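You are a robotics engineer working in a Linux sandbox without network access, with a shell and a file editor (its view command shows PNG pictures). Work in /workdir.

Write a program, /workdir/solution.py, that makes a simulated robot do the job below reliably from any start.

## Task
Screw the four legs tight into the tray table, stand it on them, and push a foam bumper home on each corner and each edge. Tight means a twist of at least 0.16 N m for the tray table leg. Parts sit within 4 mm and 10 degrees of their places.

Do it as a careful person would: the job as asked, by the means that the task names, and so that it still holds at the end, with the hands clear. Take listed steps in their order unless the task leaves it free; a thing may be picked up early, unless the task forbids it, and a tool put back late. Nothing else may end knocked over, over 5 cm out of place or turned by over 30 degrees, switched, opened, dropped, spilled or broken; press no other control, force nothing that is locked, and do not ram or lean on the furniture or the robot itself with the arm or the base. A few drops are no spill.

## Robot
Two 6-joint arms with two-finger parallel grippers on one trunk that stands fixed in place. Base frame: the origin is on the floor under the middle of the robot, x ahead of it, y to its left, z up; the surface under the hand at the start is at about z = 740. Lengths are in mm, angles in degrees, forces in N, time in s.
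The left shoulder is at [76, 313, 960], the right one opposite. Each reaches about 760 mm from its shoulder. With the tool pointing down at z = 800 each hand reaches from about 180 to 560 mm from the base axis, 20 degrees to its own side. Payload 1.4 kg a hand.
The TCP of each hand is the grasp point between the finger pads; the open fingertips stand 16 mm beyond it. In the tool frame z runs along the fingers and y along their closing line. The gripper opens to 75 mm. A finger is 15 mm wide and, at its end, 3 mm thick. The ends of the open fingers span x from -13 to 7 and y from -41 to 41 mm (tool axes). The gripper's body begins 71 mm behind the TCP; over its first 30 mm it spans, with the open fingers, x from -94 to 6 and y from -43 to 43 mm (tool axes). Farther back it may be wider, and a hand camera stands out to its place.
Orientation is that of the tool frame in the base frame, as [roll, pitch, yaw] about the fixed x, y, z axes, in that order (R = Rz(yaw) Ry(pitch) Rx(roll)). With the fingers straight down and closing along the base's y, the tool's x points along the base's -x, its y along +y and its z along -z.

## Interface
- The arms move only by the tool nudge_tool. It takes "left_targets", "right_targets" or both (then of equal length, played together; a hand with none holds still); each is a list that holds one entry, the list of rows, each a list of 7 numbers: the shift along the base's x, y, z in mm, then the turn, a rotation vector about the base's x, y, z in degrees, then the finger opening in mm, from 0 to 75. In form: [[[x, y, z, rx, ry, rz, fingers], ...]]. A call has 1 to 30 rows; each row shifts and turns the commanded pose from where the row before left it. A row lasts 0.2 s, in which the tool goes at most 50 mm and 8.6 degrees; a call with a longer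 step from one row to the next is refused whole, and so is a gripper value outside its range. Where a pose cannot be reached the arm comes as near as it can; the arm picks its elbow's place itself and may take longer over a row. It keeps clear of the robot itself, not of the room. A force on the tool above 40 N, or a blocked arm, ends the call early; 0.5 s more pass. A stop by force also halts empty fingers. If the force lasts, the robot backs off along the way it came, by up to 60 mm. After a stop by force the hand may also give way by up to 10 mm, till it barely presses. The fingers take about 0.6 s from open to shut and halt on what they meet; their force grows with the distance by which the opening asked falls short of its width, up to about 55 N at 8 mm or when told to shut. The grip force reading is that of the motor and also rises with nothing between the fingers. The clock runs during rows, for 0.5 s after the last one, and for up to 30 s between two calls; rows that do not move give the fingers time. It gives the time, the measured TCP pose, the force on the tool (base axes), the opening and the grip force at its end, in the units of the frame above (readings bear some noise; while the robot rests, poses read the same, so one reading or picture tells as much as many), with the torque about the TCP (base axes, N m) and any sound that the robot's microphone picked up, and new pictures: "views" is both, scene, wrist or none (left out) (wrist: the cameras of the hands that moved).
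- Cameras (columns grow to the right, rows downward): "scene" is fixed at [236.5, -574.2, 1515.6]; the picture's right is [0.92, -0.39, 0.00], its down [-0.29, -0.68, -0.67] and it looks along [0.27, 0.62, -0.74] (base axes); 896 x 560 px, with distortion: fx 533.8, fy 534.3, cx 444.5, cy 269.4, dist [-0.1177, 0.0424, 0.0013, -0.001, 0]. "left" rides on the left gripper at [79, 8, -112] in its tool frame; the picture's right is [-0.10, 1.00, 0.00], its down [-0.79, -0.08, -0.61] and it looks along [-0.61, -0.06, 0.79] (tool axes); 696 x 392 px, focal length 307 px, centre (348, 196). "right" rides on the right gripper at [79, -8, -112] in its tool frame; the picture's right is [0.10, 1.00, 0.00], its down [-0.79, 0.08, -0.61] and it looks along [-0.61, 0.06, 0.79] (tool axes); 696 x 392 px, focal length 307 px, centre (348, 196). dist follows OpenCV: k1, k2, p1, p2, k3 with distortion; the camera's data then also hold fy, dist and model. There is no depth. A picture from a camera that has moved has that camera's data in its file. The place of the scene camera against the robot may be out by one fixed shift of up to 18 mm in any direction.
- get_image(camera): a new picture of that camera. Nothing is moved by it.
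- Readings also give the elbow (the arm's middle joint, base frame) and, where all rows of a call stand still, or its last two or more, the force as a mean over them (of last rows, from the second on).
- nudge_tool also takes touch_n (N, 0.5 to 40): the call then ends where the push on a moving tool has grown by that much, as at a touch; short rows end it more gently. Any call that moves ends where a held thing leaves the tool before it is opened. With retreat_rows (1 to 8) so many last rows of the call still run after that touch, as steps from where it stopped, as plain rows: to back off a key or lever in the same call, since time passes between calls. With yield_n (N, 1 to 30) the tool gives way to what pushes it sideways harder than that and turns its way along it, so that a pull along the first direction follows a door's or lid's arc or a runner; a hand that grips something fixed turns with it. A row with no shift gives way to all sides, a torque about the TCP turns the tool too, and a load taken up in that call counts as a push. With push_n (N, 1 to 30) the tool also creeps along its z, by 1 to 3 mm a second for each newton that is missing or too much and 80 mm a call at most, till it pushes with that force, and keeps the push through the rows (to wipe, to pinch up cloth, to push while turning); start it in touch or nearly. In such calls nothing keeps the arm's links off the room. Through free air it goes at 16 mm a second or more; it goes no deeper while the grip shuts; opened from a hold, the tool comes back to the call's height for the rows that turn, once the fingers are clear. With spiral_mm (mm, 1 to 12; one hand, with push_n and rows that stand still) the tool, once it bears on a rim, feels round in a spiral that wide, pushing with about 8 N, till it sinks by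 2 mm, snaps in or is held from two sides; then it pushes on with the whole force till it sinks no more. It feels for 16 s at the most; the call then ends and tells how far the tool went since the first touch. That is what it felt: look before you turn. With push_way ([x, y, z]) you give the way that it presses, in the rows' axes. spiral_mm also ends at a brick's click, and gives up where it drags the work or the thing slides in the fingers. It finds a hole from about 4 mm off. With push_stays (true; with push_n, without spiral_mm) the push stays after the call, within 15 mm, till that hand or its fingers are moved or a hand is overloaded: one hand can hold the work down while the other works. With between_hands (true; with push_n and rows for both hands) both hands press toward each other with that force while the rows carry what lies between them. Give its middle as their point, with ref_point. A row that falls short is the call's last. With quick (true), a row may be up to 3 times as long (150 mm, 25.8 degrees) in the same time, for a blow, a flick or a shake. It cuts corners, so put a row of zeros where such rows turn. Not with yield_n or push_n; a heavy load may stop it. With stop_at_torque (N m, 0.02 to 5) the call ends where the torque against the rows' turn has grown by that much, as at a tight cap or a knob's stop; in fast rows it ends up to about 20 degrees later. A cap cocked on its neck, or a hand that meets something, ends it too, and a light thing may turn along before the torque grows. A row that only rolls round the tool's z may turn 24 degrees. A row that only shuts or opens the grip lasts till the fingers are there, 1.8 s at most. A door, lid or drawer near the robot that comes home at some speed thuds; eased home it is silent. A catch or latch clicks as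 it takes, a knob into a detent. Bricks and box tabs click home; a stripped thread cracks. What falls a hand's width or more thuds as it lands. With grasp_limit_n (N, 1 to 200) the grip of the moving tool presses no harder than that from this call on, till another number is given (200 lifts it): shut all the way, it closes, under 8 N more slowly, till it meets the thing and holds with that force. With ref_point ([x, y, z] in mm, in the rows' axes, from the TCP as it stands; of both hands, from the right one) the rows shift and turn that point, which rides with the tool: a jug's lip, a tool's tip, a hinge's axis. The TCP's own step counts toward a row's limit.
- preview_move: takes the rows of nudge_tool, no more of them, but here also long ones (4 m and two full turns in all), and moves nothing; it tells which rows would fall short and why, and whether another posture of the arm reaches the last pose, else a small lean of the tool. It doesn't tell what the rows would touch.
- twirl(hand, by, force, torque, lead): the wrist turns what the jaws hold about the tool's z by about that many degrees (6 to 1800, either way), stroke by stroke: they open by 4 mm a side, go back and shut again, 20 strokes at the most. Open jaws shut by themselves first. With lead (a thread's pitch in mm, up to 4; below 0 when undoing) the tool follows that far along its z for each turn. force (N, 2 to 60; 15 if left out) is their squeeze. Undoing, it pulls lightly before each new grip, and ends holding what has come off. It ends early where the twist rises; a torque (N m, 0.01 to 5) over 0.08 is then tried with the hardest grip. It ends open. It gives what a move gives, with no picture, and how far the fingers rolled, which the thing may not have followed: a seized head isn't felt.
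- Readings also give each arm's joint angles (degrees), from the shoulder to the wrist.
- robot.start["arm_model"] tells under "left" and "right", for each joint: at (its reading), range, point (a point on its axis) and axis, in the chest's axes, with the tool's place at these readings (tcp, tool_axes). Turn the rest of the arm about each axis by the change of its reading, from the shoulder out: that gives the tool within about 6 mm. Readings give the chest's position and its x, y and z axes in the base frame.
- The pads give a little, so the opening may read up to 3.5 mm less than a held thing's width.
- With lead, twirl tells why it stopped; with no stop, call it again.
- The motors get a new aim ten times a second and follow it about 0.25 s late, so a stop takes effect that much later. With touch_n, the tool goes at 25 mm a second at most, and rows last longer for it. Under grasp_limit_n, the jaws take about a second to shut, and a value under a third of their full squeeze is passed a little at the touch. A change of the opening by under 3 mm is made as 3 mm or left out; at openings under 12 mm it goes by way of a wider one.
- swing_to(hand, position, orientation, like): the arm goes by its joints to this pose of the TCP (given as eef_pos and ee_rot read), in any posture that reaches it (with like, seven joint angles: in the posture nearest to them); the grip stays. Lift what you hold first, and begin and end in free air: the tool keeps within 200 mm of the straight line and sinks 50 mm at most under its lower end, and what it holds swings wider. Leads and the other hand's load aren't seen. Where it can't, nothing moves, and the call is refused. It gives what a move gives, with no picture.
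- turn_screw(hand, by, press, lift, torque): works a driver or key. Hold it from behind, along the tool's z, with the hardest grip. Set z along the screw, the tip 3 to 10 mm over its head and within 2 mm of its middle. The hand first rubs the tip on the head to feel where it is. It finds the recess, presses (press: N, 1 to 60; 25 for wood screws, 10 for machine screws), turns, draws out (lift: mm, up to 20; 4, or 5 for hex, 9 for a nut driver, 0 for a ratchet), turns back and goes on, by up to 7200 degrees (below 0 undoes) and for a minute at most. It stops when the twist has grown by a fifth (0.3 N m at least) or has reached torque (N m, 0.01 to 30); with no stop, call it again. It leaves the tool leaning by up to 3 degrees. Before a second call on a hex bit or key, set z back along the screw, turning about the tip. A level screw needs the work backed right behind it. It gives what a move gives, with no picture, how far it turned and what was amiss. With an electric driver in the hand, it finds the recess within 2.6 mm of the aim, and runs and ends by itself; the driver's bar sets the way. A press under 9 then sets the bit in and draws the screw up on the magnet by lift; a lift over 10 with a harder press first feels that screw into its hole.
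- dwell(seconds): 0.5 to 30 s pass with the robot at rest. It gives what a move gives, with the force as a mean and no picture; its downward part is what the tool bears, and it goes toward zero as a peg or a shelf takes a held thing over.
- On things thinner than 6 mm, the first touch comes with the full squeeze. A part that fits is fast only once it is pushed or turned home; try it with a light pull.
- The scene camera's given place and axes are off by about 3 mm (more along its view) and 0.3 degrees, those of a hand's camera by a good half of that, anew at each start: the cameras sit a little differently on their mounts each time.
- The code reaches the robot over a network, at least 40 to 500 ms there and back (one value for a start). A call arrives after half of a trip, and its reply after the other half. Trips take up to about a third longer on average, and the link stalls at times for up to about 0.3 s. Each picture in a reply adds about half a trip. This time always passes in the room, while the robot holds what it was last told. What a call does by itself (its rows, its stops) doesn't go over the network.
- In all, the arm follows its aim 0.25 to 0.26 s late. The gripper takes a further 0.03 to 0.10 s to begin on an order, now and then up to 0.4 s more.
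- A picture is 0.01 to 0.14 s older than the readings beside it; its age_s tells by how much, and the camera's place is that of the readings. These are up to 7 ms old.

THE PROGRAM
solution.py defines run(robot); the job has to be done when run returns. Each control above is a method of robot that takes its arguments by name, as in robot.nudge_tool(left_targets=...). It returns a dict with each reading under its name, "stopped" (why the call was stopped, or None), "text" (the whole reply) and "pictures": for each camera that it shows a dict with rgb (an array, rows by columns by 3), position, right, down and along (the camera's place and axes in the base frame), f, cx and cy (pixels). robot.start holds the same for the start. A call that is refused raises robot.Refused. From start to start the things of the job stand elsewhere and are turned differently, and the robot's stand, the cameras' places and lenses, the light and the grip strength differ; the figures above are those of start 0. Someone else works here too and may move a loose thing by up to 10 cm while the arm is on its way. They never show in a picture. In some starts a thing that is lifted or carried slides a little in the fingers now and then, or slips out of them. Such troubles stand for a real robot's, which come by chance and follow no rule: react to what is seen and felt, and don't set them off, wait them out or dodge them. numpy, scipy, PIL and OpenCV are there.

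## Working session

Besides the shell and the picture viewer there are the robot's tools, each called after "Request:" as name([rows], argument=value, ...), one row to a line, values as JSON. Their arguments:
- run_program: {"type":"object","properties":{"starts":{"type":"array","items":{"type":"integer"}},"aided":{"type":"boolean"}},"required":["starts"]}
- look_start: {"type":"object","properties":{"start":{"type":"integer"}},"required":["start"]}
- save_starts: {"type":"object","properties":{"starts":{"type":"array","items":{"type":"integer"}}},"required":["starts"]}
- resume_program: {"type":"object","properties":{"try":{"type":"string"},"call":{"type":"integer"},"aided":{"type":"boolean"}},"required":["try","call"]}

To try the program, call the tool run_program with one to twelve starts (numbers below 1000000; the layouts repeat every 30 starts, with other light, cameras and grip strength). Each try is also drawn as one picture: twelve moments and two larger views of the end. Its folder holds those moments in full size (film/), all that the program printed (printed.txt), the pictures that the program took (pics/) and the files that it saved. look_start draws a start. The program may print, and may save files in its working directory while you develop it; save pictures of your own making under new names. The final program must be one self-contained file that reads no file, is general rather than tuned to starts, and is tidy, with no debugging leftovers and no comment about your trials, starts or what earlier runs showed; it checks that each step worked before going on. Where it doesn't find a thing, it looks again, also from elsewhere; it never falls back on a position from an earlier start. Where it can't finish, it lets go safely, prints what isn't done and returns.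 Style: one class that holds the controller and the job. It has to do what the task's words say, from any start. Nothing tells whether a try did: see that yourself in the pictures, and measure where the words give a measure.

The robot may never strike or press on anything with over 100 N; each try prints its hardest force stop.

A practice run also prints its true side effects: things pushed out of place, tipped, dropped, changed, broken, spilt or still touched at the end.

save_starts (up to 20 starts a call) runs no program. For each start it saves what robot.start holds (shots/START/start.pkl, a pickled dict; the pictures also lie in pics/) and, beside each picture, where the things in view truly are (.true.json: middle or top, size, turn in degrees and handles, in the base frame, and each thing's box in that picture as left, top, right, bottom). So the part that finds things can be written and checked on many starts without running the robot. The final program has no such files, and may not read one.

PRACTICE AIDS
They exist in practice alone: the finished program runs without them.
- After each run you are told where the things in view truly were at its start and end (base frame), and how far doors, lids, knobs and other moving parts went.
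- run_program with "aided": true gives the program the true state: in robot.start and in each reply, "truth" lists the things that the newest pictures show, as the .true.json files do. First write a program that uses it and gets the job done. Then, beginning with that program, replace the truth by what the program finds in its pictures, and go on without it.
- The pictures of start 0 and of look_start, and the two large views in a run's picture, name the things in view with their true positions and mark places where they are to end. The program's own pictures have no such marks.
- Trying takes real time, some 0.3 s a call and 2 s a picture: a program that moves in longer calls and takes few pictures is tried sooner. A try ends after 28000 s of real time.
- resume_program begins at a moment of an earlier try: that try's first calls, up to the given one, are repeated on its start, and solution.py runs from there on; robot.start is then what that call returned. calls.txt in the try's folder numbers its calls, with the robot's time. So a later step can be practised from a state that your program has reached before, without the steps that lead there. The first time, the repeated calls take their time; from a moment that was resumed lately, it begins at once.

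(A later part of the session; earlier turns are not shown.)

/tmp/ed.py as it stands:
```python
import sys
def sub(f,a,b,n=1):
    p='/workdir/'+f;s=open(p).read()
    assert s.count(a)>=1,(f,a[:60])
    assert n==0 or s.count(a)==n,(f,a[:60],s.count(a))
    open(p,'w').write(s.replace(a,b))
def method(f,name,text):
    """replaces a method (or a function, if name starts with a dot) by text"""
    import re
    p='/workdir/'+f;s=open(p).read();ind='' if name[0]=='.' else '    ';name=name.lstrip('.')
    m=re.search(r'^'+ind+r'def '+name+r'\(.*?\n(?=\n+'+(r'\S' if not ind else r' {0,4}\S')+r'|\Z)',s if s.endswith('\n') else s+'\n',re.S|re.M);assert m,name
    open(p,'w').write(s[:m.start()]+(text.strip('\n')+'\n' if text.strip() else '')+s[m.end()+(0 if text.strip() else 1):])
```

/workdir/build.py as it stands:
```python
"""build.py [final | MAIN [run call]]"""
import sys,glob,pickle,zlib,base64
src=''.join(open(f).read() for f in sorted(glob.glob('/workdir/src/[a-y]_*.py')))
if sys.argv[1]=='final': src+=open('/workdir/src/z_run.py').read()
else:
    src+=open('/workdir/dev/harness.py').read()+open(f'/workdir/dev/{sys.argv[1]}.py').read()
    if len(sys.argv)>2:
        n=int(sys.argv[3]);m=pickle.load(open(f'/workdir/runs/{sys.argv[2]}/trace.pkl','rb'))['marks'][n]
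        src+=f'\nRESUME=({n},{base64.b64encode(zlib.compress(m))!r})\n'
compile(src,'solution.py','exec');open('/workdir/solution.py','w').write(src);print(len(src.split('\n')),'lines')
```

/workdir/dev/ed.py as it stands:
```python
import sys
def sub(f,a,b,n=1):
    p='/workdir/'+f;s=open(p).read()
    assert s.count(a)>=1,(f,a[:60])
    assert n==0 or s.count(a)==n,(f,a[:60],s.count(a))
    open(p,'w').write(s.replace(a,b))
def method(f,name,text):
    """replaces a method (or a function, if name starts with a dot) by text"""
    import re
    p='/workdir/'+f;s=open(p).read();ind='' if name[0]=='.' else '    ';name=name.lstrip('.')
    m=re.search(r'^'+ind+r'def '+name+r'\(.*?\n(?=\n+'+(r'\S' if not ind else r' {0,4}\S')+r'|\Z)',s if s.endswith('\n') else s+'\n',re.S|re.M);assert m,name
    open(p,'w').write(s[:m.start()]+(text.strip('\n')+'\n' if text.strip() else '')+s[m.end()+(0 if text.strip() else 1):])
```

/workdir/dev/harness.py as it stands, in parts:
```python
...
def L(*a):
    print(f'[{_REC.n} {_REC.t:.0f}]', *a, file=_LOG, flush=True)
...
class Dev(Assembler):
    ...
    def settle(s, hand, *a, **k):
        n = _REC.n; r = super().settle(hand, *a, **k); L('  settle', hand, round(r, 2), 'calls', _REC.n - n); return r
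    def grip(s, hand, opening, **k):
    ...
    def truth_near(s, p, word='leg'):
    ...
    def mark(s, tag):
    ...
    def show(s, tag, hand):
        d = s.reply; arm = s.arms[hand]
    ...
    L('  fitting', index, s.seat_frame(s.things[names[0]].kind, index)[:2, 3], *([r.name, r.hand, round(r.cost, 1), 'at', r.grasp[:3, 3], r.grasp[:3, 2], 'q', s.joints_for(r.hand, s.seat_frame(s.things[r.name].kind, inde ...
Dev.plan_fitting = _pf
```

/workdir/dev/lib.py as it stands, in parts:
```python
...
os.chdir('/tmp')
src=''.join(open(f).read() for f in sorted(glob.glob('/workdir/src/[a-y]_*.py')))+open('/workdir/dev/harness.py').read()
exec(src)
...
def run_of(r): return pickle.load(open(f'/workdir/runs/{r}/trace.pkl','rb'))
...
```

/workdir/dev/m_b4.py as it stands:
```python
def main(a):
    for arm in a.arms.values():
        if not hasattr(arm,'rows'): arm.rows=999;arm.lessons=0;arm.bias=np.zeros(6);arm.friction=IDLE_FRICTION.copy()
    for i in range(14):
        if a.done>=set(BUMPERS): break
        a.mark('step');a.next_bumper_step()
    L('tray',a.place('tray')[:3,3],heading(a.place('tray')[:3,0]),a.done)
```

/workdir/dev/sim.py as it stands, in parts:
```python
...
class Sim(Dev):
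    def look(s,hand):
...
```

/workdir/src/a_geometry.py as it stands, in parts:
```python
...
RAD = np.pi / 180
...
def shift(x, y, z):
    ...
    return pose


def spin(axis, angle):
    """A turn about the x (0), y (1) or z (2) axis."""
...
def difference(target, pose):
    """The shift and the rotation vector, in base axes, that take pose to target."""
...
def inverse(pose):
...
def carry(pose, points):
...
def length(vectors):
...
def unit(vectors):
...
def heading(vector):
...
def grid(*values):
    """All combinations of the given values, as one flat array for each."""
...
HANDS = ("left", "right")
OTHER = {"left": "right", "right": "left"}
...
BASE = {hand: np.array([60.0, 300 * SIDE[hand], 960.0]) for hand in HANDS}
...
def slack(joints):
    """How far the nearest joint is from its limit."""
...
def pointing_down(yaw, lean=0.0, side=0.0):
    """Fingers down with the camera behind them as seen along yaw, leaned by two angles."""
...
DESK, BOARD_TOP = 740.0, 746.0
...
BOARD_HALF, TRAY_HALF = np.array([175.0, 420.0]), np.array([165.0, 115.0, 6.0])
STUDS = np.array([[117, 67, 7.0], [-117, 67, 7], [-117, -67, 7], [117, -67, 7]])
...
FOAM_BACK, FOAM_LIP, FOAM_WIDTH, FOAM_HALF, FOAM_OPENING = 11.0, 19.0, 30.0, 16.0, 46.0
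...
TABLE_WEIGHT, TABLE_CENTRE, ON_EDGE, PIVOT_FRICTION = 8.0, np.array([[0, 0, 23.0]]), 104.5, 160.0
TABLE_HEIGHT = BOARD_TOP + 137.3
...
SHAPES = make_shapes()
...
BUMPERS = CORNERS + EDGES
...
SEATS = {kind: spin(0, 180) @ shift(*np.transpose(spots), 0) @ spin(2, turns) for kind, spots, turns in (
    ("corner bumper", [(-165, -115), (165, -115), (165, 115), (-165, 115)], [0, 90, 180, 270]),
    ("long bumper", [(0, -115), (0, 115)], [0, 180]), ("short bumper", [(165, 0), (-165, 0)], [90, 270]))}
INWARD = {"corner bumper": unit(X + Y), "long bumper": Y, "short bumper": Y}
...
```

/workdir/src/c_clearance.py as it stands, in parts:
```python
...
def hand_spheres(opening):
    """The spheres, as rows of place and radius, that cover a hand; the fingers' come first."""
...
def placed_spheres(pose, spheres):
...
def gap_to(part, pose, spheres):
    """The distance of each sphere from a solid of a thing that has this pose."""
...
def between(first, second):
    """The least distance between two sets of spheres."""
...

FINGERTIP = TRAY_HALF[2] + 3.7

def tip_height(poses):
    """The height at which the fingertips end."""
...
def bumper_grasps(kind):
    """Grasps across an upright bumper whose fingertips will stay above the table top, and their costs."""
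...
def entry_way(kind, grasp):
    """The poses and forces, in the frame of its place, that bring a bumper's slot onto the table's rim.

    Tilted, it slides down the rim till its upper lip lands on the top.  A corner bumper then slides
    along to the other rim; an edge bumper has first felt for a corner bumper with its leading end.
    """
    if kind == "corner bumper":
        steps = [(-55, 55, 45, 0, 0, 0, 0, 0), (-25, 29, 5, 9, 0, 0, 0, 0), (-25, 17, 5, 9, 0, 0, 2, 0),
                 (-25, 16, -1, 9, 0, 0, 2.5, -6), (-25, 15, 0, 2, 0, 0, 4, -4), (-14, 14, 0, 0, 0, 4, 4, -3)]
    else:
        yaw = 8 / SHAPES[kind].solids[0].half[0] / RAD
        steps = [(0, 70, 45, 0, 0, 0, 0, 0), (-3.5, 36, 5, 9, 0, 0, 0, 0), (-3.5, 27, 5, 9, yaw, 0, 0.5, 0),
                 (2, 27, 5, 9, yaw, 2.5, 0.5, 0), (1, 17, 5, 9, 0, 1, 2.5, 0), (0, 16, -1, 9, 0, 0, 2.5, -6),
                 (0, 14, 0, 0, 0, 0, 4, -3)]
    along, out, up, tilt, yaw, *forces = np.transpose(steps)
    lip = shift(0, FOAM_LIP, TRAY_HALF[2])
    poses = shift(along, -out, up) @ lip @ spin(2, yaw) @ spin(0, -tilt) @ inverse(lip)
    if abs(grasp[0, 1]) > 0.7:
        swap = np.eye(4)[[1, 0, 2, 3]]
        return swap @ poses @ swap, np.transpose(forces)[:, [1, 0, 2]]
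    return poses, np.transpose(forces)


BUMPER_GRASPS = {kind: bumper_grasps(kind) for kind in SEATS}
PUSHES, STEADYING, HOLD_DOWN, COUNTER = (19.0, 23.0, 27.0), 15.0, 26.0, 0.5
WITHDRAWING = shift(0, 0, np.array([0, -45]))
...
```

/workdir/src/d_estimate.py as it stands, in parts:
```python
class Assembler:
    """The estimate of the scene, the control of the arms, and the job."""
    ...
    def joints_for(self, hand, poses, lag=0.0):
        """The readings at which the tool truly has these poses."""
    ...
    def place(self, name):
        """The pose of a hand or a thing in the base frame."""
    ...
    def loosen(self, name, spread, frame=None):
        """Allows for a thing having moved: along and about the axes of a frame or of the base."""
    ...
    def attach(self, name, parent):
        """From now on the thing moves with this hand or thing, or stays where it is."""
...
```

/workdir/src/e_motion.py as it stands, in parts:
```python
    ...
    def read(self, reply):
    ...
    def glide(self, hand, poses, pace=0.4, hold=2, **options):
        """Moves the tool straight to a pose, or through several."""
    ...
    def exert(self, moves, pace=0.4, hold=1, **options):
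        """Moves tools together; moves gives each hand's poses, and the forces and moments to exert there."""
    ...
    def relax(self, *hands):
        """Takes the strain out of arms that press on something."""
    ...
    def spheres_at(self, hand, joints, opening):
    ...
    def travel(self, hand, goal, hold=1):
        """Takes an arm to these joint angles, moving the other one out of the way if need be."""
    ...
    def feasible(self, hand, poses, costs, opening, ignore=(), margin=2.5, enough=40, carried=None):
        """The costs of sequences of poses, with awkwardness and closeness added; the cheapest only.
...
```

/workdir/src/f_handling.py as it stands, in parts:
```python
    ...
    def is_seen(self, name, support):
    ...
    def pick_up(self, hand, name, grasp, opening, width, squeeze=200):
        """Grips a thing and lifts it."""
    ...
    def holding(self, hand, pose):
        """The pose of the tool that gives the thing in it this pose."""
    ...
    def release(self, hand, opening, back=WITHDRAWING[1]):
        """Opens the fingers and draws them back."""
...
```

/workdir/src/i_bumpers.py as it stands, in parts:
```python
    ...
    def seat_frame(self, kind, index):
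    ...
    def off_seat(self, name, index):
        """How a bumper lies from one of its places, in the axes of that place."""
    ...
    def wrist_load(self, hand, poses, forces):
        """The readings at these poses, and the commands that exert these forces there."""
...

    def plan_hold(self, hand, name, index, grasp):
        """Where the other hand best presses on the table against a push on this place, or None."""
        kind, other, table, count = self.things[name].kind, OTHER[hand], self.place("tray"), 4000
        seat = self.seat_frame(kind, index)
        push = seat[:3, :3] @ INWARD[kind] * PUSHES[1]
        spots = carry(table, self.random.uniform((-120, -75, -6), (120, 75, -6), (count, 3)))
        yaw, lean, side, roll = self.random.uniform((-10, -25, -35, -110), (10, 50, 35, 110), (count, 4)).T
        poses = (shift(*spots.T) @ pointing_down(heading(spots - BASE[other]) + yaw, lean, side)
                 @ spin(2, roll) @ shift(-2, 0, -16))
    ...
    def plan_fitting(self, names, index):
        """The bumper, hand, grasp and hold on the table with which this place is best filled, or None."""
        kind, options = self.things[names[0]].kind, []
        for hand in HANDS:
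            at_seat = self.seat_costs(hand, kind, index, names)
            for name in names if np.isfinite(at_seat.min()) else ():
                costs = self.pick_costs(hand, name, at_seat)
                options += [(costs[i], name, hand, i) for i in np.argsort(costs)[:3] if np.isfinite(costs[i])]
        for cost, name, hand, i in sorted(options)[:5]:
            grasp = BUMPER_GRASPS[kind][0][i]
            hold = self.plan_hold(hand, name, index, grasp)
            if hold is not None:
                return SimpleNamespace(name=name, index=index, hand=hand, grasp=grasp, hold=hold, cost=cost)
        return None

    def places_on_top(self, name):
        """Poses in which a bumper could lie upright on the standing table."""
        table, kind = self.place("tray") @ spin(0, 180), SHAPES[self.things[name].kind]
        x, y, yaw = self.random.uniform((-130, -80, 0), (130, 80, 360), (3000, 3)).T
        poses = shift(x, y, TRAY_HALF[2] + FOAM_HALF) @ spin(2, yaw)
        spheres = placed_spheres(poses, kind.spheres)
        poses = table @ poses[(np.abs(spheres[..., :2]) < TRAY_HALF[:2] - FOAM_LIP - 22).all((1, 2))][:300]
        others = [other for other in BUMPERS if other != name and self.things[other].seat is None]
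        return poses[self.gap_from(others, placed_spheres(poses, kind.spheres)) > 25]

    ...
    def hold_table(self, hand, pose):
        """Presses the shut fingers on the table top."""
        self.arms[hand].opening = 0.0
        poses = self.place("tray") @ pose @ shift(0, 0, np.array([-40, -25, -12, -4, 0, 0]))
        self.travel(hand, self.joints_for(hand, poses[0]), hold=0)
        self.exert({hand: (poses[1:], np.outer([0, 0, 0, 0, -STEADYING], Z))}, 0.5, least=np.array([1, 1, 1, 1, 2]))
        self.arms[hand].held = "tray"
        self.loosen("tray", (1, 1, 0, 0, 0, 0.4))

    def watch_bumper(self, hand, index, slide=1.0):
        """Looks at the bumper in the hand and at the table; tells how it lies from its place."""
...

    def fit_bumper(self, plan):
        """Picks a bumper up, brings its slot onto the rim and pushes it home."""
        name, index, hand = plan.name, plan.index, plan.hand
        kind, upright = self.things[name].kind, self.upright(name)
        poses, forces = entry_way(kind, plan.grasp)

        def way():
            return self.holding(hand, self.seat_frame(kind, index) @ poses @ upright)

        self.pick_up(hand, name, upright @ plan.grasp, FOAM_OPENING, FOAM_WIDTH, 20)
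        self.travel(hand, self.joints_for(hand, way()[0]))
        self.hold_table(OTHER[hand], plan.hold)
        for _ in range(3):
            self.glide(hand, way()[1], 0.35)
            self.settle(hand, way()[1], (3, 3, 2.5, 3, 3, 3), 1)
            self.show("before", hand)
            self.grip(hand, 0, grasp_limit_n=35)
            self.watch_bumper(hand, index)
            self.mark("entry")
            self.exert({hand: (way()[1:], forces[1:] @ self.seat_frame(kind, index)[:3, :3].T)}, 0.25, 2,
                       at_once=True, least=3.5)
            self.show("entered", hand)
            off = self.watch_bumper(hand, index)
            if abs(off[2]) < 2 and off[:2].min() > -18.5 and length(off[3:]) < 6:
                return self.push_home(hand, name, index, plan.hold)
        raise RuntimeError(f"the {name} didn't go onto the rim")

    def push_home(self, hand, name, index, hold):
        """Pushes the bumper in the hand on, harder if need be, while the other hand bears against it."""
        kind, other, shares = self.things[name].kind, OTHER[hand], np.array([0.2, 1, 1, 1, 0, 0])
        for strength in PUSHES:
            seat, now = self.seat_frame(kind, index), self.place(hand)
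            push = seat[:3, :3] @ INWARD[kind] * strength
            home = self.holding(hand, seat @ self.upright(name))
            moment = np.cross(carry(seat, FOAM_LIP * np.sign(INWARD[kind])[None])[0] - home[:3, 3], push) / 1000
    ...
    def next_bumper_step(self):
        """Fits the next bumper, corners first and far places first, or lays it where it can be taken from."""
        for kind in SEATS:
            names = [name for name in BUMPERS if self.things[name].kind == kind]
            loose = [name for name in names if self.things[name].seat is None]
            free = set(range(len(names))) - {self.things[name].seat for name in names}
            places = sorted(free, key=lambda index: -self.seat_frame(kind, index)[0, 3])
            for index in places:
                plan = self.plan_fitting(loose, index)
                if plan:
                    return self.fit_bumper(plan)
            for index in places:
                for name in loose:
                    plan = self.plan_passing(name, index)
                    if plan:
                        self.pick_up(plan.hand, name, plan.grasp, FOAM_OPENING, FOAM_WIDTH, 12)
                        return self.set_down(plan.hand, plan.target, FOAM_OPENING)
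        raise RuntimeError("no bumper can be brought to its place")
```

Request:
resume_program(try="025_start22", call=247, aided=true)

```text
start 22: the program ran to its end; ended at 883 s after 28 calls; force stops 0; side effects: tray top is still touched; tray bumper1 is still touched; picture: runs/036_start22/film.png
truly, at the start (base frame, mm): tray table top middle [360.0, 10.0, 760.0], turned -90.0 degrees; tray table leg middle [498.0, 287.0, 761.0], turned 95.0 degrees; tray table leg middle [468.0, 377.0, 761.0], turned -96.0 degrees; tray table leg middle [446.0, 215.0, 811.0], turned 16.0 degrees; tray table leg middle [507.0, 191.0, 762.0], turned -177.0 degrees; corner bumper middle [321.0, 244.0, 762.0], turned 45.0 degrees; corner bumper middle [321.0, 344.0, 762.0], turned 45.0 degrees; corner bumper middle [231.0, 244.0, 762.0], turned 45.0 degrees; corner bumper middle [231.0, 344.0, 762.0], turned 45.0 degrees; long edge bumper middle [360.0, -211.0, 762.0], turned 0.0 degrees; short edge bumper middle [280.0, -336.0, 762.0], turned 0.0 degrees; long edge bumper middle [360.0, -273.0, 762.0], turned 0.0 degrees; short edge bumper middle [440.0, -336.0, 762.0], turned 0.0 degrees; work board middle [360.0, 10.0, 743.0], turned -90.0 degrees; tray table leaflet middle [710.0, 101.0, 873.0], turned -87.0 degrees
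truly, at the end (base frame, mm): tray table top middle [391.0, -13.0, 876.0], turned -90.0 degrees; tray table leg middle [457.0, 104.0, 811.0], turned -72.0 degrees; tray table leg middle [323.0, 104.0, 811.0], turned 106.0 degrees; corner bumper middle [515.0, 144.0, 884.0], turned 133.0 degrees; corner bumper middle [321.0, 344.0, 762.0], turned 45.0 degrees; corner bumper middle [231.0, 244.0, 762.0], turned 45.0 degrees; corner bumper middle [231.0, 344.0, 762.0], turned 45.0 degrees; long edge bumper middle [360.0, -210.0, 762.0], turned 0.0 degrees; short edge bumper middle [280.0, -335.0, 762.0], turned 0.0 degrees; long edge bumper middle [360.0, -272.0, 762.0], turned 0.0 degrees; work board middle [360.0, 10.0, 743.0], turned -90.0 degrees; tray table leaflet middle [710.0, 101.0, 873.0], turned -87.0 degrees
Traceback (most recent call last):
  File "solution.py", line 2372, in run
    try: main(a)
         ~~~~^^^
  File "solution.py", line 2387, in main
    a.mark('step');a.next_bumper_step()
                   ~~~~~~~~~~~~~~~~~~^^
  File "solution.py", line 2265, in next_bumper_step
    return self.fit_bumper(plan)
           ~~~~~~~~~~~~~~~^^^^^^
  File "solution.py", line 2356, in method
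    try: return getattr(Assembler, name)(s, *a, **k)
                ~~~~~~~~~~~~~~~~~~~~~~~~^^^^^^^^^^^^
  File "solution.py", line 2223, in fit_bumper
    raise RuntimeError(f"the {name} didn't go onto the rim")
RuntimeError: the corner bumper 1 didn't go onto the rim

calls 275 time 882.3 cpu 3 wall 112
```

```bash
cd /workdir; cat runs/036_start22/log.txt | cut -c1-250 | grep -v -E "^ +(File|return|~|\^|self|a\.|try)" | head -120
```

```text
[247 0] MARK step
[247 0]   fitting 0 [ 506.7 -170.9] None
[247 0]   fitting 1 [502.5 159.1] corner bumper 1 left 2.1 at [37.6  4.  26. ] [-0.1  0.  -1. ] q [-20.3  35.5  71.4  59.9  -1.7 -20.1] hold [416.5  32.9 904.1] [ 34.1  24.3 101.6  15.5 -13.4  52. ]
[247 0] MARK fit_bumper 
[247 0] MARK pick_up left corner bumper 1 20
[250 817]   look left innov 0.5 0.03 try:158/0.57/0.34
[251 820]   settle left 0.88 calls 0
[251 820]    tip [-1.   1.2 -0.8  0.1 -0.  -0.1]
[252 821]    tip [-1.4  1.  -0.8  0.1  0.1 -0.2]
[253 823]   grip left 0 -> 25.6 11.9
[253 823]    tip [-1.2  0.7 -0.6  0.1  0.  -0.2]
[260 845]   settle left 0.97 calls 1
[260 845] before left p [492.2 181.  917.1] q [-19.3  43.   57.3  68.7 -10.  -18.2] lag [-0.4 -2.6 -0.2 -0.4 -0.7 -0.6] F [0.0, 0.1, -1.0] [-0.01, 0.0, -0.01] w 27.7
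[261 846]   grip left 0 -> 27.7 33.7
[262 848]   look left innov 1.1 0.27 co1:242/0.97/0.97 co1(array([ 1.1, -0.1, -0.6]), 136.0, 84)
[262 848]    off [-26.3 -29.4  10.5  -7.8  -0.1   1.7] 27.7 ([519.0, 168.0, 894.0], 136.0, 84) ([391.0, -13.0, 876.0], -90.0, 180) tip 7.296255859489014
[262 848] MARK entry
[263 854] entered left p [486.  161.5 907.6] q [-19.5  37.7  68.3  58.7  -2.5 -16.9] lag [-0.5 -0.9  2.3  4.8  6.  -1.1] F [8.9, -1.7, 3.4] [0.67, -0.03, 0.03] w 27.7
[264 855]   look left innov 1.2 0.29 co1:199/0.83/0.71 co1(array([-0.6,  0.9,  1. ]), 134.0, 92)
[264 855]    off [-21.1  -7.4   0.5  -0.3   0.6   0.7] 27.7 ([515.0, 145.0, 884.0], 134.0, 92) ([391.0, -13.0, 876.0], -90.0, 180) tip 6.714726498101621
[266 860]   settle left 3.19 calls 1
[266 860] before left p [490.7 191.3 912.6] q [-19.7  41.5  61.4  65.9 -14.1 -14.9] lag [ 0.3 -2.  -1.   0.8 -0.8  0.7] F [-0.5, 0.6, -2.0] [-0.06, 0.0, -0.01] w 27.7
[267 861]   grip left 0 -> 27.7 31.9
[268 862]   look left innov 0.7 0.15 co1:251/0.88/0.86 co1(array([-0.3,  0.8,  0.1]), 133.0, 83)
[268 862]    off [-25.7 -38.6   6.  -11.4  -0.6  -0.2] 27.7 ([519.0, 178.0, 888.0], 133.0, 83) ([391.0, -13.0, 876.0], -90.0, 180) tip 6.209074344530251
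[268 862] MARK entry
[269 868] entered left p [486.5 164.2 907.8] q [-19.6  35.3  72.2  55.1  -3.3 -16.2] lag [-0.8 -0.4  1.6  5.6  6.  -1.1] F [6.1, 0.5, 1.4] [0.36, -0.09, 0.0] w 27.7
[270 869]   look left innov 1.1 0.29 co1:206/0.94/0.93 co1(array([-0.3,  1.1,  0. ]), 133.0, 92)
[270 869]    off [-23.2  -9.2  -0.8   0.5  -0.4   0. ] 27.7 ([516.0, 147.0, 884.0], 133.0, 92) ([391.0, -13.0, 876.0], -90.0, 180) tip 6.876770528335497
[271 873]   settle left 0.3 calls 0
[271 873] before left p [488.  182.5 915.1] q [-20.8  37.3  68.   60.  -13.1 -15.9] lag [-0.5  1.4 -1.2  0.9 -0.6  0.6] F [-2.0, 2.7, -1.2] [-0.05, -0.01, 0.01] w 27.7
[272 874]   grip left 0 -> 27.7 32.2
[273 875]   look left innov 0.4 0.09 co1:229/0.95/0.91 co1(array([ 0.1,  1.1, -0.6]), 134.0, 85)
[273 875]    off [-24.5 -29.5   6.5  -7.7  -0.7  -0. ] 27.7 ([517.0, 168.0, 890.0], 134.0, 85) ([391.0, -13.0, 876.0], -90.0, 180) tip 6.813088447724896
[273 875] MARK entry
[274 881] entered left p [484.6 161.  908.5] q [-20.9  32.5  76.7  51.   -5.5 -16.9] lag [-0.7 -0.7  2.1  5.4  5.7 -1.4] F [7.2, -0.4, 4.7] [0.51, -0.07, 0.01] w 27.4
[275 882]   look left innov 0.7 0.19 co1:197/0.90/0.88 co1(array([-0. ,  0.7, -0. ]), 133.0, 91)
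[275 882]    off [-22.5  -5.6  -0.7   0.7   0.   -0.3] 27.4 ([515.0, 144.0, 884.0], 133.0, 91) ([391.0, -13.0, 876.0], -90.0, 180) tip 7.229718602934463
[275 882] FAILED fit_bumper the corner bumper 1 didn't go onto the rim
[275 882] Traceback (most recent call last):
    raise RuntimeError(f"the {name} didn't go onto the rim")
RuntimeError: the corner bumper 1 didn't go onto the rim

[275 882] MARK end
```

```bash
cd /workdir; cat > /tmp/e1.py <<'E'
exec(open('/workdir/dev/ed.py').read())
sub('src/c_clearance.py','FINGERTIP = TRAY_HALF[2] + 3.7','FINGERTIP = TRAY_HALF[2] + 5')
sub('src/i_bumpers.py','if abs(off[2]) < 2 and off[:2].min() > -18.5 and','if abs(off[2]) < 2 and off[int(abs(plan.grasp[1, 1]) > 0.7)] > -18 and')
E
python3 /tmp/e1.py; python3 build.py m_b4 025_start22 247; cat > lg.sh <<'E'
#!/bin/bash
# lg.sh RUN [from] : condensed log
cat /workdir/runs/$1*/log.txt | grep -v -E "^ +(File|return|~|\^|self|a\.|try)" | cut -c1-${W:-230}
E
chmod +x lg.sh
```

```text
2391 lines
```

Request:
resume_program(try="025_start22", call=247, aided=true)

```text
start 22: the program ran to its end; ended at 862 s after 20 calls; force stops 0; side effects: tray top is still touched; picture: runs/037_start22/film.png
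truly, at the start (base frame, mm): tray table top middle [360.0, 10.0, 760.0], turned -90.0 degrees; tray table leg middle [498.0, 287.0, 761.0], turned 95.0 degrees; tray table leg middle [468.0, 377.0, 761.0], turned -96.0 degrees; tray table leg middle [446.0, 215.0, 811.0], turned 16.0 degrees; tray table leg middle [507.0, 191.0, 762.0], turned -177.0 degrees; corner bumper middle [321.0, 244.0, 762.0], turned 45.0 degrees; corner bumper middle [321.0, 344.0, 762.0], turned 45.0 degrees; corner bumper middle [231.0, 244.0, 762.0], turned 45.0 degrees; corner bumper middle [231.0, 344.0, 762.0], turned 45.0 degrees; long edge bumper middle [360.0, -211.0, 762.0], turned 0.0 degrees; short edge bumper middle [280.0, -336.0, 762.0], turned 0.0 degrees; long edge bumper middle [360.0, -273.0, 762.0], turned 0.0 degrees; short edge bumper middle [440.0, -336.0, 762.0], turned 0.0 degrees; work board middle [360.0, 10.0, 743.0], turned -90.0 degrees; tray table leaflet middle [710.0, 101.0, 873.0], turned -87.0 degrees
truly, at the end (base frame, mm): tray table top middle [391.0, -13.0, 876.0], turned -90.0 degrees; tray table leg middle [458.0, 104.0, 811.0], turned -72.0 degrees; tray table leg middle [324.0, 104.0, 811.0], turned 106.0 degrees; corner bumper middle [508.0, 142.0, 884.0], turned 140.0 degrees; corner bumper middle [321.0, 344.0, 762.0], turned 45.0 degrees; corner bumper middle [231.0, 244.0, 762.0], turned 45.0 degrees; corner bumper middle [231.0, 344.0, 762.0], turned 45.0 degrees; long edge bumper middle [360.0, -210.0, 762.0], turned 0.0 degrees; short edge bumper middle [280.0, -335.0, 762.0], turned 0.0 degrees; long edge bumper middle [360.0, -272.0, 762.0], turned 0.0 degrees; work board middle [360.0, 10.0, 743.0], turned -90.0 degrees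; tray table leaflet middle [710.0, 101.0, 873.0], turned -87.0 degrees
^^^^^^^^^^^^^^^^^^^^^^^^^^^^^^^^^^^^
                other: (np.array([self.place(other)] * 6), bearing)},
                ^^^^^^^^^^^^^^^^^^^^^^^^^^^^^^^^^^^^^^^^^^^^^^^^^^^^^
               0.7, at_once=True, least=np.array([1, 7, 3, 4, 5, 1]))
               ^^^^^^^^^^^^^^^^^^^^^^^^^^^^^^^^^^^^^^^^^^^^^^^^^^^^^^
  File "solution.py", line 1283, in exert
    self.drive(paths, pace, hold, loads, **options)
    ~~~~~~~~~~^^^^^^^^^^^^^^^^^^^^^^^^^^^^^^^^^^^^^
  File "solution.py", line 1235, in drive
    raise RuntimeError(f"a move was stopped: {stopped}")
RuntimeError: a move was stopped: stopped in row 13 (left hand): the held thing left the tool; the commanded pose is now the measured one

calls 267 time 861.9 cpu 2 wall 53
```

```bash
cd /workdir; ./lg.sh 037 | grep -v -E "MARK|settle|grip" | head -120
```

```text
[247 0]   fitting 0 [ 506.7 -170.9] None
[247 0]   fitting 1 [502.5 159.1] corner bumper 1 left 1.9 at [37.6  4.  27.3] [-0.1  0.  -1. ] q [-20.3  35.4  71.1  60.2  -1.7 -20.1] hold [416.5  32.9 904.1] [ 34.1  24.3 101.6  15.5 -13.4  52. ]
[250 817]   look left innov 0.5 0.1 try:158/0.56/0.34
[251 820]    tip [-0.2  1.1 -0.4  0.  -0.1 -0. ]
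[252 821]    tip [-0.6  1.  -0.2  0.1  0.  -0.1]
[253 824]    tip [-0.6  1.  -0.2  0.1  0.  -0.2]
[260 845] before left p [490.5 181.4 919. ] q [-19.4  42.8  57.4  69.2 -10.1 -18.2] lag [-0.5 -2.3 -0.6 -0.5 -0.7 -0.5] F [0.0, 0.1, -1.0] [-0.01, 0.01, -0.01] w 27.0
[262 848]   look left innov 1.0 0.26 co1:258/0.92/0.89 co1(array([ 0.7,  0.1, -0.8]), 136.0, 84)
[262 848]    off [-26.  -29.4  11.3  -8.   -0.2   1.3] 27.0 ([519.0, 168.0, 895.0], 136.0, 84) ([391.0, -13.0, 876.0], -90.0, 180) tip 9.301575061483122
[263 854] entered left p [486.3 161.5 909.5] q [-19.2  37.3  68.4  58.6  -1.8 -17.2] lag [-0.7 -0.8  2.1  5.1  5.5 -1.2] F [5.4, 0.2, 2.0] [0.5, -0.13, 0.01] w 27.0
[264 855]   look left innov 1.3 0.33 co1:217/0.88/0.77 co1(array([0.1, 0.7, 0.4]), 134.0, 92)
[264 855]    off [-21.7  -7.3  -0.3   0.1  -0.1   0.7] 27.0 ([515.0, 145.0, 884.0], 134.0, 92) ([391.0, -13.0, 876.0], -90.0, 180) tip 9.19777532207886
[265 860] STOPPED stopped in row 13 (left hand): the held thing left the tool; the commanded pose is now the measured one
[267 862] FAILED push_home a move was stopped: stopped in row 13 (left hand): the held thing left the tool; the commanded pose is now the measured one
[267 862] FAILED fit_bumper a move was stopped: stopped in row 13 (left hand): the held thing left the tool; the commanded pose is now the measured one
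[267 862] Traceback (most recent call last):
                other: (np.array([self.place(other)] * 6), bearing)},
               0.7, at_once=True, least=np.array([1, 7, 3, 4, 5, 1]))
    raise RuntimeError(f"a move was stopped: {stopped}")
RuntimeError: a move was stopped: stopped in row 13 (left hand): the held thing left the tool; the commanded pose is now the measured one
```

```bash
cd /workdir; cat > dev/x.py <<'E'
exec(open('/workdir/dev/lib.py').read())
d=run_of(sys.argv[1])
for c in d['calls']:
    if c['n'] in map(int,sys.argv[2:]):
        print(c['n'],c['call'][0],{k:v for k,v in c['call'][1].items() if 'targets' not in k},len(c['call'][1].get('left_targets',[[]])[0]))
        print('  ',' | '.join(l for l in c['text'].split('\n') if not l.startswith(('chest','truth')) and 'elbow' not in l))
E
cp dev/x.py dev/call.py; python3 dev/call.py 037_start22 264 265 266; ls runs/037_start22/film
```

```text
264 nudge_tool {'views': 'wrist'} 1
   time: 855.3 | left_eef_pos: [488.8, 142.6, 918.1] | left_ee_rot: [-177.0, 15.5, 178.7] | left_ft_force: [4.6, 0.4, 0.8] | left_mean force: [5.2, 0.53, 1.18] | left_ft_torque: [0.36, -0.11, 0.01] | left_grip_width: 27.0 | left_finger_force: 33.0 | left_joint angles: [19.2, 37.4, 0.0, 68.4, 58.6, 91.8, 17.2] | right_eef_pos: [414.0, 28.2, 905.2] | right_ee_rot: [143.1, 13.6, 162.7] | right_ft_force: [-1.0, -2.9, 20.2] | right_mean force: [-1.22, -2.61, 19.13] | right_ft_torque: [0.1, 0.0, 0.04] | right_grip_width: 0.0 | right_finger_force: 29.0 | right_joint angles: [34.4, 24.3, 0.0, 102.0, 16.5, 77.0, 51.5] | left joints allow a turn about the tool's z of: [140.0, -100.0]
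265 nudge_tool {} 27
   time: 859.7 | left_eef_pos: [369.1, 61.6, 919.2] | left_ee_rot: [-162.3, -4.5, 171.3] | left_ft_force: [0.1, -0.1, 0.4] | left_ft_torque: [-0.04, -0.01, 0.0] | left_grip_width: 0.0 | left_finger_force: 43.0 | left_joint angles: [27.8, 34.2, 0.0, 76.5, 67.6, 71.8, 20.1] | right_eef_pos: [417.9, 29.3, 909.8] | right_ee_rot: [141.9, 14.3, 162.2] | right_ft_force: [-0.4, -2.5, 5.2] | right_ft_torque: [-0.04, 0.03, 0.0] | right_grip_width: 0.0 | right_finger_force: 29.3 | right_joint angles: [34.2, 23.9, 0.0, 102.2, 15.4, 76.9, 51.6] | left joints allow a turn about the tool's z of: [70.0, -100.0] | right joints allow a turn about the tool's z of: [60.0, -170.0] | stopped in row 13 (left hand): the held thing left the tool; the commanded pose is now the measured one
266 swing_to {'hand': 'left', 'position': [369.1000000000001, 61.59999999999999, 919.2000000000002], 'orientation': [-162.3, -4.500000000000012, 171.3], 'like': [27.871563785556866, 34.255552143148435, 0.0, 76.4624412270737, 67.5182921874501, 71.8372456298696, 20.15450892606975]} 0
   time: 860.8 | left_eef_pos: [369.1, 61.2, 919.1] | left_ee_rot: [-162.2, -4.5, 171.3] | left_ft_force: [0.0, 0.5, -0.5] | left_ft_torque: [-0.02, 0.02, -0.03] | left_grip_width: 0.0 | left_finger_force: 43.9 | left_joint angles: [27.9, 34.3, 0.0, 76.4, 67.5, 71.8, 20.1] | right_eef_pos: [417.6, 29.9, 911.1] | right_ee_rot: [141.6, 14.2, 162.2] | right_ft_force: [-1.4, -2.3, 4.0] | right_ft_torque: [-0.02, 0.02, -0.03] | right_grip_width: 0.0 | right_finger_force: 30.0 | right_joint angles: [34.2, 23.9, 0.0, 102.1, 15.4, 76.7, 51.7]
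00_808s.png
01_808s.png
02_808s.png
03_854s.png
04_854s.png
05_854s.png
06_854s.png
07_854s.png
08_854s.png
09_862s.png
10_862s.png
11_862s.png
```

View /workdir/runs/037_start22/film.png

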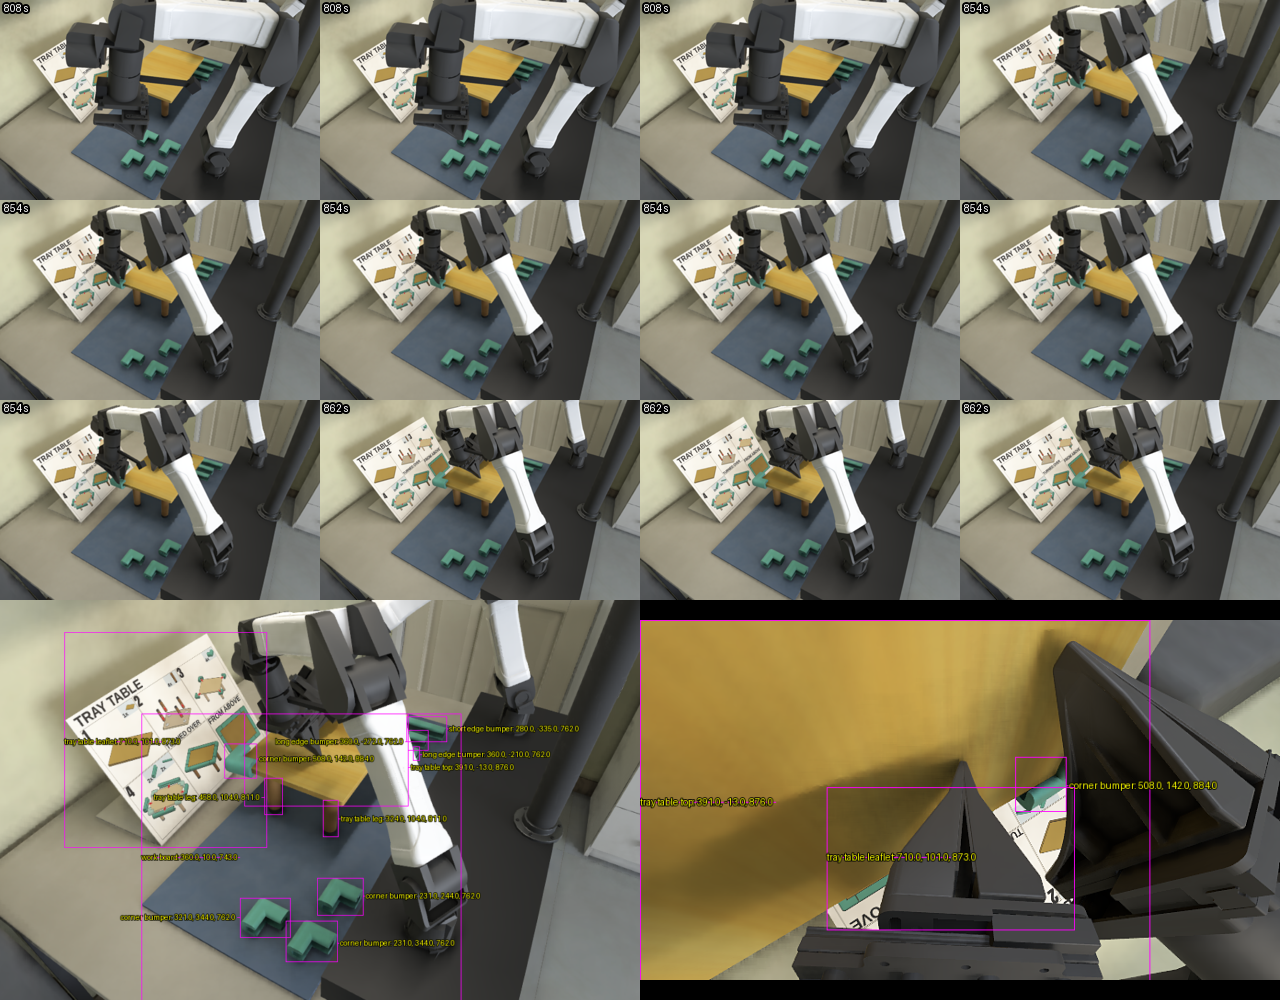

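```bash
cd /workdir; cat > /tmp/e1.py <<'E'
exec(open('/workdir/dev/ed.py').read())
sub('src/c_clearance.py','''BUMPER_GRASPS = {kind: bumper_grasps(kind) for kind in SEATS}
''','''def bumper_touches(kind):
    """Poses in which the edges of both fingers touch an upright bumper's back, their overhang and their costs."""
    spots = {"corner bumper": [0], "long bumper": (-30, 0, 30), "short bumper": (-10, 0, 10)}[kind]
    along, lean, side, roll = grid(spots, np.arange(-37.5, 61, 7.5), np.arange(-24, 25, 8), (0, 180))
    overhang = np.where(roll, 0, FINGER_TAPER) - lean
    poses = pointing_down(heading(INWARD[kind]), lean, side) @ spin(2, roll)
    tips = np.interp(overhang, (-10, 15), (-2, -9)) - PUSH_OPENING / 2 * np.abs(poses[:, 2, 1])
    poses = shift(along, 0, tips - tip_height(poses)) @ shift(*-70 * INWARD[kind]) @ poses
    for _ in range(12):
        spheres = placed_spheres(poses, hand_spheres(PUSH_OPENING))
        gaps = np.min([gap_to(part, np.eye(4), spheres) for part in SHAPES[kind].solids], (0, 2))
        poses = shift(*np.outer(INWARD[kind], gaps)) @ poses
    costs = (np.maximum(overhang, 0) / 20) ** 2 + (side / 16) ** 2 + (along / 25) ** 2
    return poses[overhang < 40], overhang[overhang < 40], costs[overhang < 40]


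BUMPER_GRASPS = {kind: bumper_grasps(kind) for kind in SEATS}
BUMPER_TOUCHES = {kind: bumper_touches(kind) for kind in SEATS}
''')
sub('src/c_clearance.py','FINGERTIP = TRAY_HALF[2] + 5','FINGERTIP, FINGER_TAPER, PUSH_OPENING = TRAY_HALF[2] + 5, 28.0, 28.0')
method('src/i_bumpers.py','plan_hold','''
    def plan_hold(self, hand, name, index, way, push):
        """Where the other hand best presses on the table against a push at the end of a way, or None."""
        other, table, count = OTHER[hand], self.place("tray"), 4000
        spots = carry(table, self.random.uniform((-120, -75, -6), (120, 75, -6), (count, 3)))
        yaw, lean, side, roll = self.random.uniform((-10, -25, -35, -110), (10, 50, 35, 110), (count, 4)).T
        poses = (shift(*spots.T) @ pointing_down(heading(spots - BASE[other]) + yaw, lean, side)
                 @ spin(2, roll) @ shift(-2, 0, -16))
        if self.arms[other].held:
            poses[0], spots[0] = self.place(other), carry(self.place(other), np.array([[2, 0, 16]]))[0]
        force, borne = -HOLD_DOWN * Z - COUNTER * push * [1, 1, 0], TABLE_WEIGHT + HOLD_DOWN - push[2]
        spots, pushed = spots - table[:3, 3], way[-1, :3, 3] - table[:3, 3]
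        centre = (HOLD_DOWN * spots - push[2] * pushed + (1 - COUNTER) * push * (TABLE_HEIGHT - BOARD_TOP)) / borne
        room = (STUDS[0, :2] - np.abs(centre @ table[:3, :2])).min(1)
        turning = (np.cross(pushed - centre, push) + np.cross(spots - centre, force))[:, 2]
        joints, commands = self.wrist_load(other, poses, force)
        costs = ((turning / borne / 25) ** 2 + 20 / np.maximum(room, 1)
                 + (length((commands - joints)[:, 3:]) / 14) ** 2)
        costs[(room < 5) | (slack(commands) < 0) | (poses[:, 2, 2] > -0.7)] = np.inf
        costs[0] -= 2.5 * bool(self.arms[other].held)
        costs = self.feasible(other, poses[:, None] @ WITHDRAWING, costs, 0, ["tray", name], enough=300)
        best = np.argsort(costs)[:min(300, np.isfinite(costs).sum())]
        if not len(best):
            return None
        own = self.spheres_at(hand, self.joints_for(hand, way), 34).reshape(-1, 4)
        gaps = between(self.spheres_at(other, joints[best], 0), own)
        seated, pushing = self.wrist_load(hand, way[-1], push)
        for share in (0.5, 1, 1.2):
            gaps = np.minimum(gaps, between(
                self.spheres_at(other, joints[best] + share * (commands - joints)[best], 0),
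                self.spheres_at(hand, seated + share * (pushing - seated), 34)))
        costs = np.where(gaps > 30, costs[best] + 80 / np.maximum(gaps, 1), np.inf)
        return inverse(table) @ poses[best[np.argmin(costs)]] if np.isfinite(costs.min()) else None
''')
sub('src/i_bumpers.py','''            grasp = BUMPER_GRASPS[kind][0][i]
            hold = self.plan_hold(hand, name, index, grasp)
''','''            grasp, seat = BUMPER_GRASPS[kind][0][i], self.seat_frame(kind, index)
            way = seat @ np.concatenate([entry_way(kind, grasp)[0][:2], [np.eye(4)]]) @ grasp
            hold = self.plan_hold(hand, name, index, way, seat[:3, :3] @ INWARD[kind] * PUSHES[0])
''')
sub('src/i_bumpers.py','''    def places_on_top(self''','''    def plan_push(self, name, index, pose):
        """The hand, its pose on a bumper that lies like this, and the hold for pushing it home, or None."""
        kind, options = self.things[name].kind, []
        seat, (touches, overhangs, costs) = self.seat_frame(kind, index), BUMPER_TOUCHES[kind]
        slants = np.tan(np.maximum(overhangs - 12, 0) * RAD)
        pushes = PUSHES[1] * (seat[:3, :3] @ INWARD[kind] - np.outer(slants, Z))
        ways = np.stack([pose @ shift(*offset - 8 * INWARD[kind]) @ touches for offset in (35 * Z, 0 * Z)]
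                        + [seat @ touches], 1)
        for hand in HANDS:
            joints, commands = self.wrist_load(hand, ways[:, -1], pushes)
            totals = costs + (length(commands - joints) / 25) ** 2 + np.maximum(-slack(commands), 0) / 2
            totals = self.feasible(hand, ways, np.where(slack(commands) > -8, totals, np.inf), PUSH_OPENING, [name])
            totals += 2 * bool(self.arms[hand].held)
            options += [(totals[i], hand, i) for i in np.argsort(totals)[:4] if np.isfinite(totals[i])]
        for cost, hand, i in sorted(options):
            hold = self.plan_hold(hand, name, index, ways[i], pushes[i])
            if hold is not None:
                return SimpleNamespace(hand=hand, touch=touches[i], slant=slants[i], hold=hold, cost=cost)
        return None

    def places_on_top(self''')
sub('src/i_bumpers.py','''        self.arms[hand].opening = 0.0
        poses = self.place("tray") @ pose''','''        if self.arms[hand].held:
            if length(difference(self.place("tray") @ pose, self.place(hand))) < 4:
                return
            self.release(hand, 0)
        self.arms[hand].opening = 0.0
        poses = self.place("tray") @ pose''')
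method('src/i_bumpers.py','fit_bumper','''
    def fit_bumper(self, plan):
        """Picks a bumper up and works its slot onto the rim, far enough for it to stay there."""
        name, index, hand = plan.name, plan.index, plan.hand
        kind, upright = self.things[name].kind, self.upright(name)
        poses, forces = entry_way(kind, plan.grasp)

        def way():
            return self.holding(hand, self.seat_frame(kind, index) @ poses @ upright)

        self.pick_up(hand, name, upright @ plan.grasp, FOAM_OPENING, FOAM_WIDTH, 20)
        self.travel(hand, self.joints_for(hand, way()[0]))
        self.hold_table(OTHER[hand], plan.hold)
        for _ in range(3):
            self.glide(hand, way()[1], 0.35)
            self.grip(hand, 0, grasp_limit_n=35)
            self.watch_bumper(hand, index)
            self.mark("entry")
            self.exert({hand: (way()[1:], forces[1:] @ self.seat_frame(kind, index)[:3, :3].T)}, 0.25, 2,
                       at_once=True, least=3.5)
            self.show("entered", hand)
            off = self.watch_bumper(hand, index)
            if abs(off[2]) < 2.5 and off[int(abs(plan.grasp[1, 1]) > 0.7)] > -13 and length(off[3:]) < 7:
                return self.leave_on_rim(hand, index)
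        raise RuntimeError(f"the {name} didn't go onto the rim")

    def leave_on_rim(self, hand, index):
        name = self.arms[hand].held
        self.attach(name, "tray")
        self.things[name].seat = index
        self.relax(hand)
        self.release(hand, 38)
        self.loosen(name, (1.5, 1.5, 0.5, 1, 1, 1))
''')
method('src/i_bumpers.py','push_home','''
    def push_home(self, name):
        """Pushes on the back of a bumper that is on the rim, while the other hand bears against it."""
        kind, index, upright = self.things[name].kind, self.things[name].seat, self.upright(name)
        plan = self.plan_push(name, index, self.place(name) @ upright)
        if plan is None:
            raise RuntimeError(f"the {name} can't be pushed from anywhere")
        hand, other, shares = plan.hand, OTHER[plan.hand], np.array([0, 0.15, 1, 1, 0, 0])

        def behind(back, up=0):
            return self.place(name) @ upright @ shift(*up * Z - back * INWARD[kind]) @ plan.touch

        if self.arms[hand].held:
            self.release(hand, 0)
        self.arms[hand].opening = PUSH_OPENING
        self.travel(hand, self.joints_for(hand, behind(8, 35)), hold=2)
        self.hold_table(other, plan.hold)
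        self.look(hand)
        self.glide(hand, behind(8))
        self.settle(hand, behind(8), (4, 4, 2, 3, 3, 3), 1)
        for strength in PUSHES_:
            seat, off = self.seat_frame(kind, index), self.off_seat(name, index)[:3] * [1, 1, 0]
            home = seat @ shift(*off * (INWARD[kind] == 0)) @ plan.touch
            push = strength * (seat[:3, :3] @ unit(6 * INWARD[kind] - off * (INWARD[kind] > 0)) - plan.slant * Z)
            bearing = -STEADYING * Z - np.outer(shares, COUNTER * push * [1, 1, 0] + (HOLD_DOWN - STEADYING) * Z)
            way = np.array([behind(2), behind(0), home, home, home, home])
            self.exert({hand: (way, np.outer(shares, push)), other: (np.array([self.place(other)] * 6), bearing)},
                       0.7, at_once=True, least=np.array([1, 2, 8, 3, 5, 1]))
            self.show(f"pushed {strength} {push}", hand)
            self.show("holder", other)
            felt = (inverse(seat) @ self.place(hand) @ inverse(plan.touch))[:3, 3]
            guess = np.clip(felt, np.minimum(off, 0), 0) * (INWARD[kind] > 0) + off * (INWARD[kind] == 0)
            self.seat(name, index, SEATS[kind][index] @ shift(*guess) @ upright)
            self.loosen(name, (3, 3, 0, 0.5, 0.5, 1.5))
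            self.loosen("tray", (3, 3, 0, 0, 0, 1.2))
            support = self.look(hand)
            L("   end", felt, self.off_seat(name, index), support.get(name), self.truth_near(self.place(name)[:3, 3], "bumper"), self.truth_near(self.place(name)[:3, 3], "top"))
            if self.is_seen(name, support) and length(self.off_seat(name, index)[:3] * (INWARD[kind] > 0)) < 1.8:
                self.done.add(name)
                break
        self.glide(hand, shift(*30 * Z - 8 * seat[:3, :3] @ INWARD[kind]) @ self.place(hand), 0.7, 0)
        self.release(other, 0)
''')
sub('src/i_bumpers.py','''        for kind in SEATS:
            names =''','''        for name in BUMPERS:
            if self.things[name].seat is not None and name not in self.done:
                return self.push_home(name)
        for kind in SEATS:
            names =''')
sub('dev/harness.py',"Dev.plan_fitting = _pf","""Dev.plan_fitting = _pf
def _pp(s, name, index, pose):
    r = Assembler.plan_push(s, name, index, pose)
    L('  pushing', name, index, *([r.hand, round(r.cost, 1), 'at', r.touch[:3, 3], r.touch[:3, 2], 'slant', round(r.slant, 2), 'q', s.joints_for(r.hand, s.seat_frame(s.things[name].kind, index) @ r.touch), 'hold', (s.place('tray') @ r.hold)[:3, 3]] if r else [None])); return r
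Dev.plan_push = _pp
PUSHES_ = (9, 13, 17, 21, 25)""")
E
python3 /tmp/e1.py; sed -i 's/range(14)/range(24)/' dev/m_b4.py; cat > dev/m_b5.py <<'E'
def main(a):
    a.leave_on_rim('left',1)
    for i in range(24):
        if a.done>=set(BUMPERS): break
        a.mark('step');a.next_bumper_step()
E
time python3 dev/sim.py m_b4 025_start22:247 -v | grep -E "pushing|==|Error|FAIL" | cut -c1-250;  python3 dev/sim.py m_b5 037_start22:264 -v | grep -E "pushing|==|Error|FAIL" | cut -c1-250|head -3
```

```text
FAILED fit_bumper the corner bumper 1 didn't go onto the rim
RuntimeError: the corner bumper 1 didn't go onto the rim
== 025_start22:247 calls 26 pics 7 t 60 cpu 1
  pushing corner bumper 1 1 left 2.0 at [-7.3 -7.3  6.4] [-0.1  0.1 -1. ] slant 0.0 q [-11.6  41.3  67.8  58.    5.6 -56.3] hold [417.3  34.3 905. ]
FAILED fit_bumper the corner bumper 3 didn't go onto the rim
RuntimeError: the corner bumper 3 didn't go onto the rim
real	0m1.965s
user	0m1.872s
sys	0m0.276s
```

```bash
cd /workdir; cat > /tmp/e1.py <<'E'
exec(open('/workdir/dev/ed.py').read())
sub('src/c_clearance.py','(-25, 15, 0, 2, 0, 0, 4, -4), (-14, 14, 0, 0, 0, 4, 4, -3)]','(-25, 11, 0, 2, 0, 0, 4, -4), (-16, 8, 0, 0, 0, 3, 3.5, -3)]')
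sub('src/c_clearance.py','(0, 14, 0, 0, 0, 0, 4, -3)]','(0, 11, 0, 2, 0, 0, 4, -4), (0, 4, 0, 0, 0, 0, 6, -3)]')
E
python3 /tmp/e1.py; python3 dev/sim.py m_b4 025_start22:247 -v | grep -E "pushing|==|Error|FAIL" | cut -c1-250; python3 build.py m_b5 037_start22 264
```

```text
  pushing corner bumper 1 1 left 1.9 at [-5.9 -5.9  9.4] [-0.1 -0.1 -1. ] slant 0.0 q [-15.7  44.1  60.6  65.5  -5.6 -60.5] hold [372.2  34.4 904.3]
  pushing corner bumper 3 3 right 1.7 at [-12.9 -12.9  13. ] [ 0.5  0.7 -0.6] slant 0.0 q [  7.3 -38.9 159.3  17.4 -35.  -25. ] hold [406.7 -53.7 905.6]
  pushing corner bumper 2 2 left 1.8 at [-12.1 -12.1  10.6] [ 0.6  0.4 -0.7] slant 0.0 q [-24.3 -38.  155.9  14.6  22.8  15.4] hold [417.4 -48.2 905.2]
  pushing corner bumper 4 0 right 2.2 at [-6.5 -6.5  9.6] [ 0.  -0.2 -1. ] slant 0.0 q [10.8 40.3 68.6 59.1  3.2 57.5] hold [379.2 -42.4 904.9]
  pushing long bumper 1 0 left 4.3 at [  0.  -26.5  -0.5] [-0.3 -0.4 -0.9] slant 0.19 q [-31.8  48.8  57.4  39.6   3.  -29.3] hold [393.5 -51.7 905.8]
  pushing short bumper 1 1 right 1.1 at [  0.  -27.4   9.7] [ 0.   0.8 -0.6] slant 0.0 q [-10.9  30.1 111.   52.7 -49.2  74.5] hold [359.7  40.2 906.6]
  pushing short bumper 2 0 left 1.2 at [  0.  -26.7  10.9] [ 0.   0.7 -0.7] slant 0.0 q [  5.1  20.1 119.8  39.3  46.1 -82.9] hold [392.4 -34.4 906. ]
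RuntimeError: no bumper can be brought to its place
== 025_start22:247 calls 214 pics 38 t 496 cpu 20
2458 lines
```

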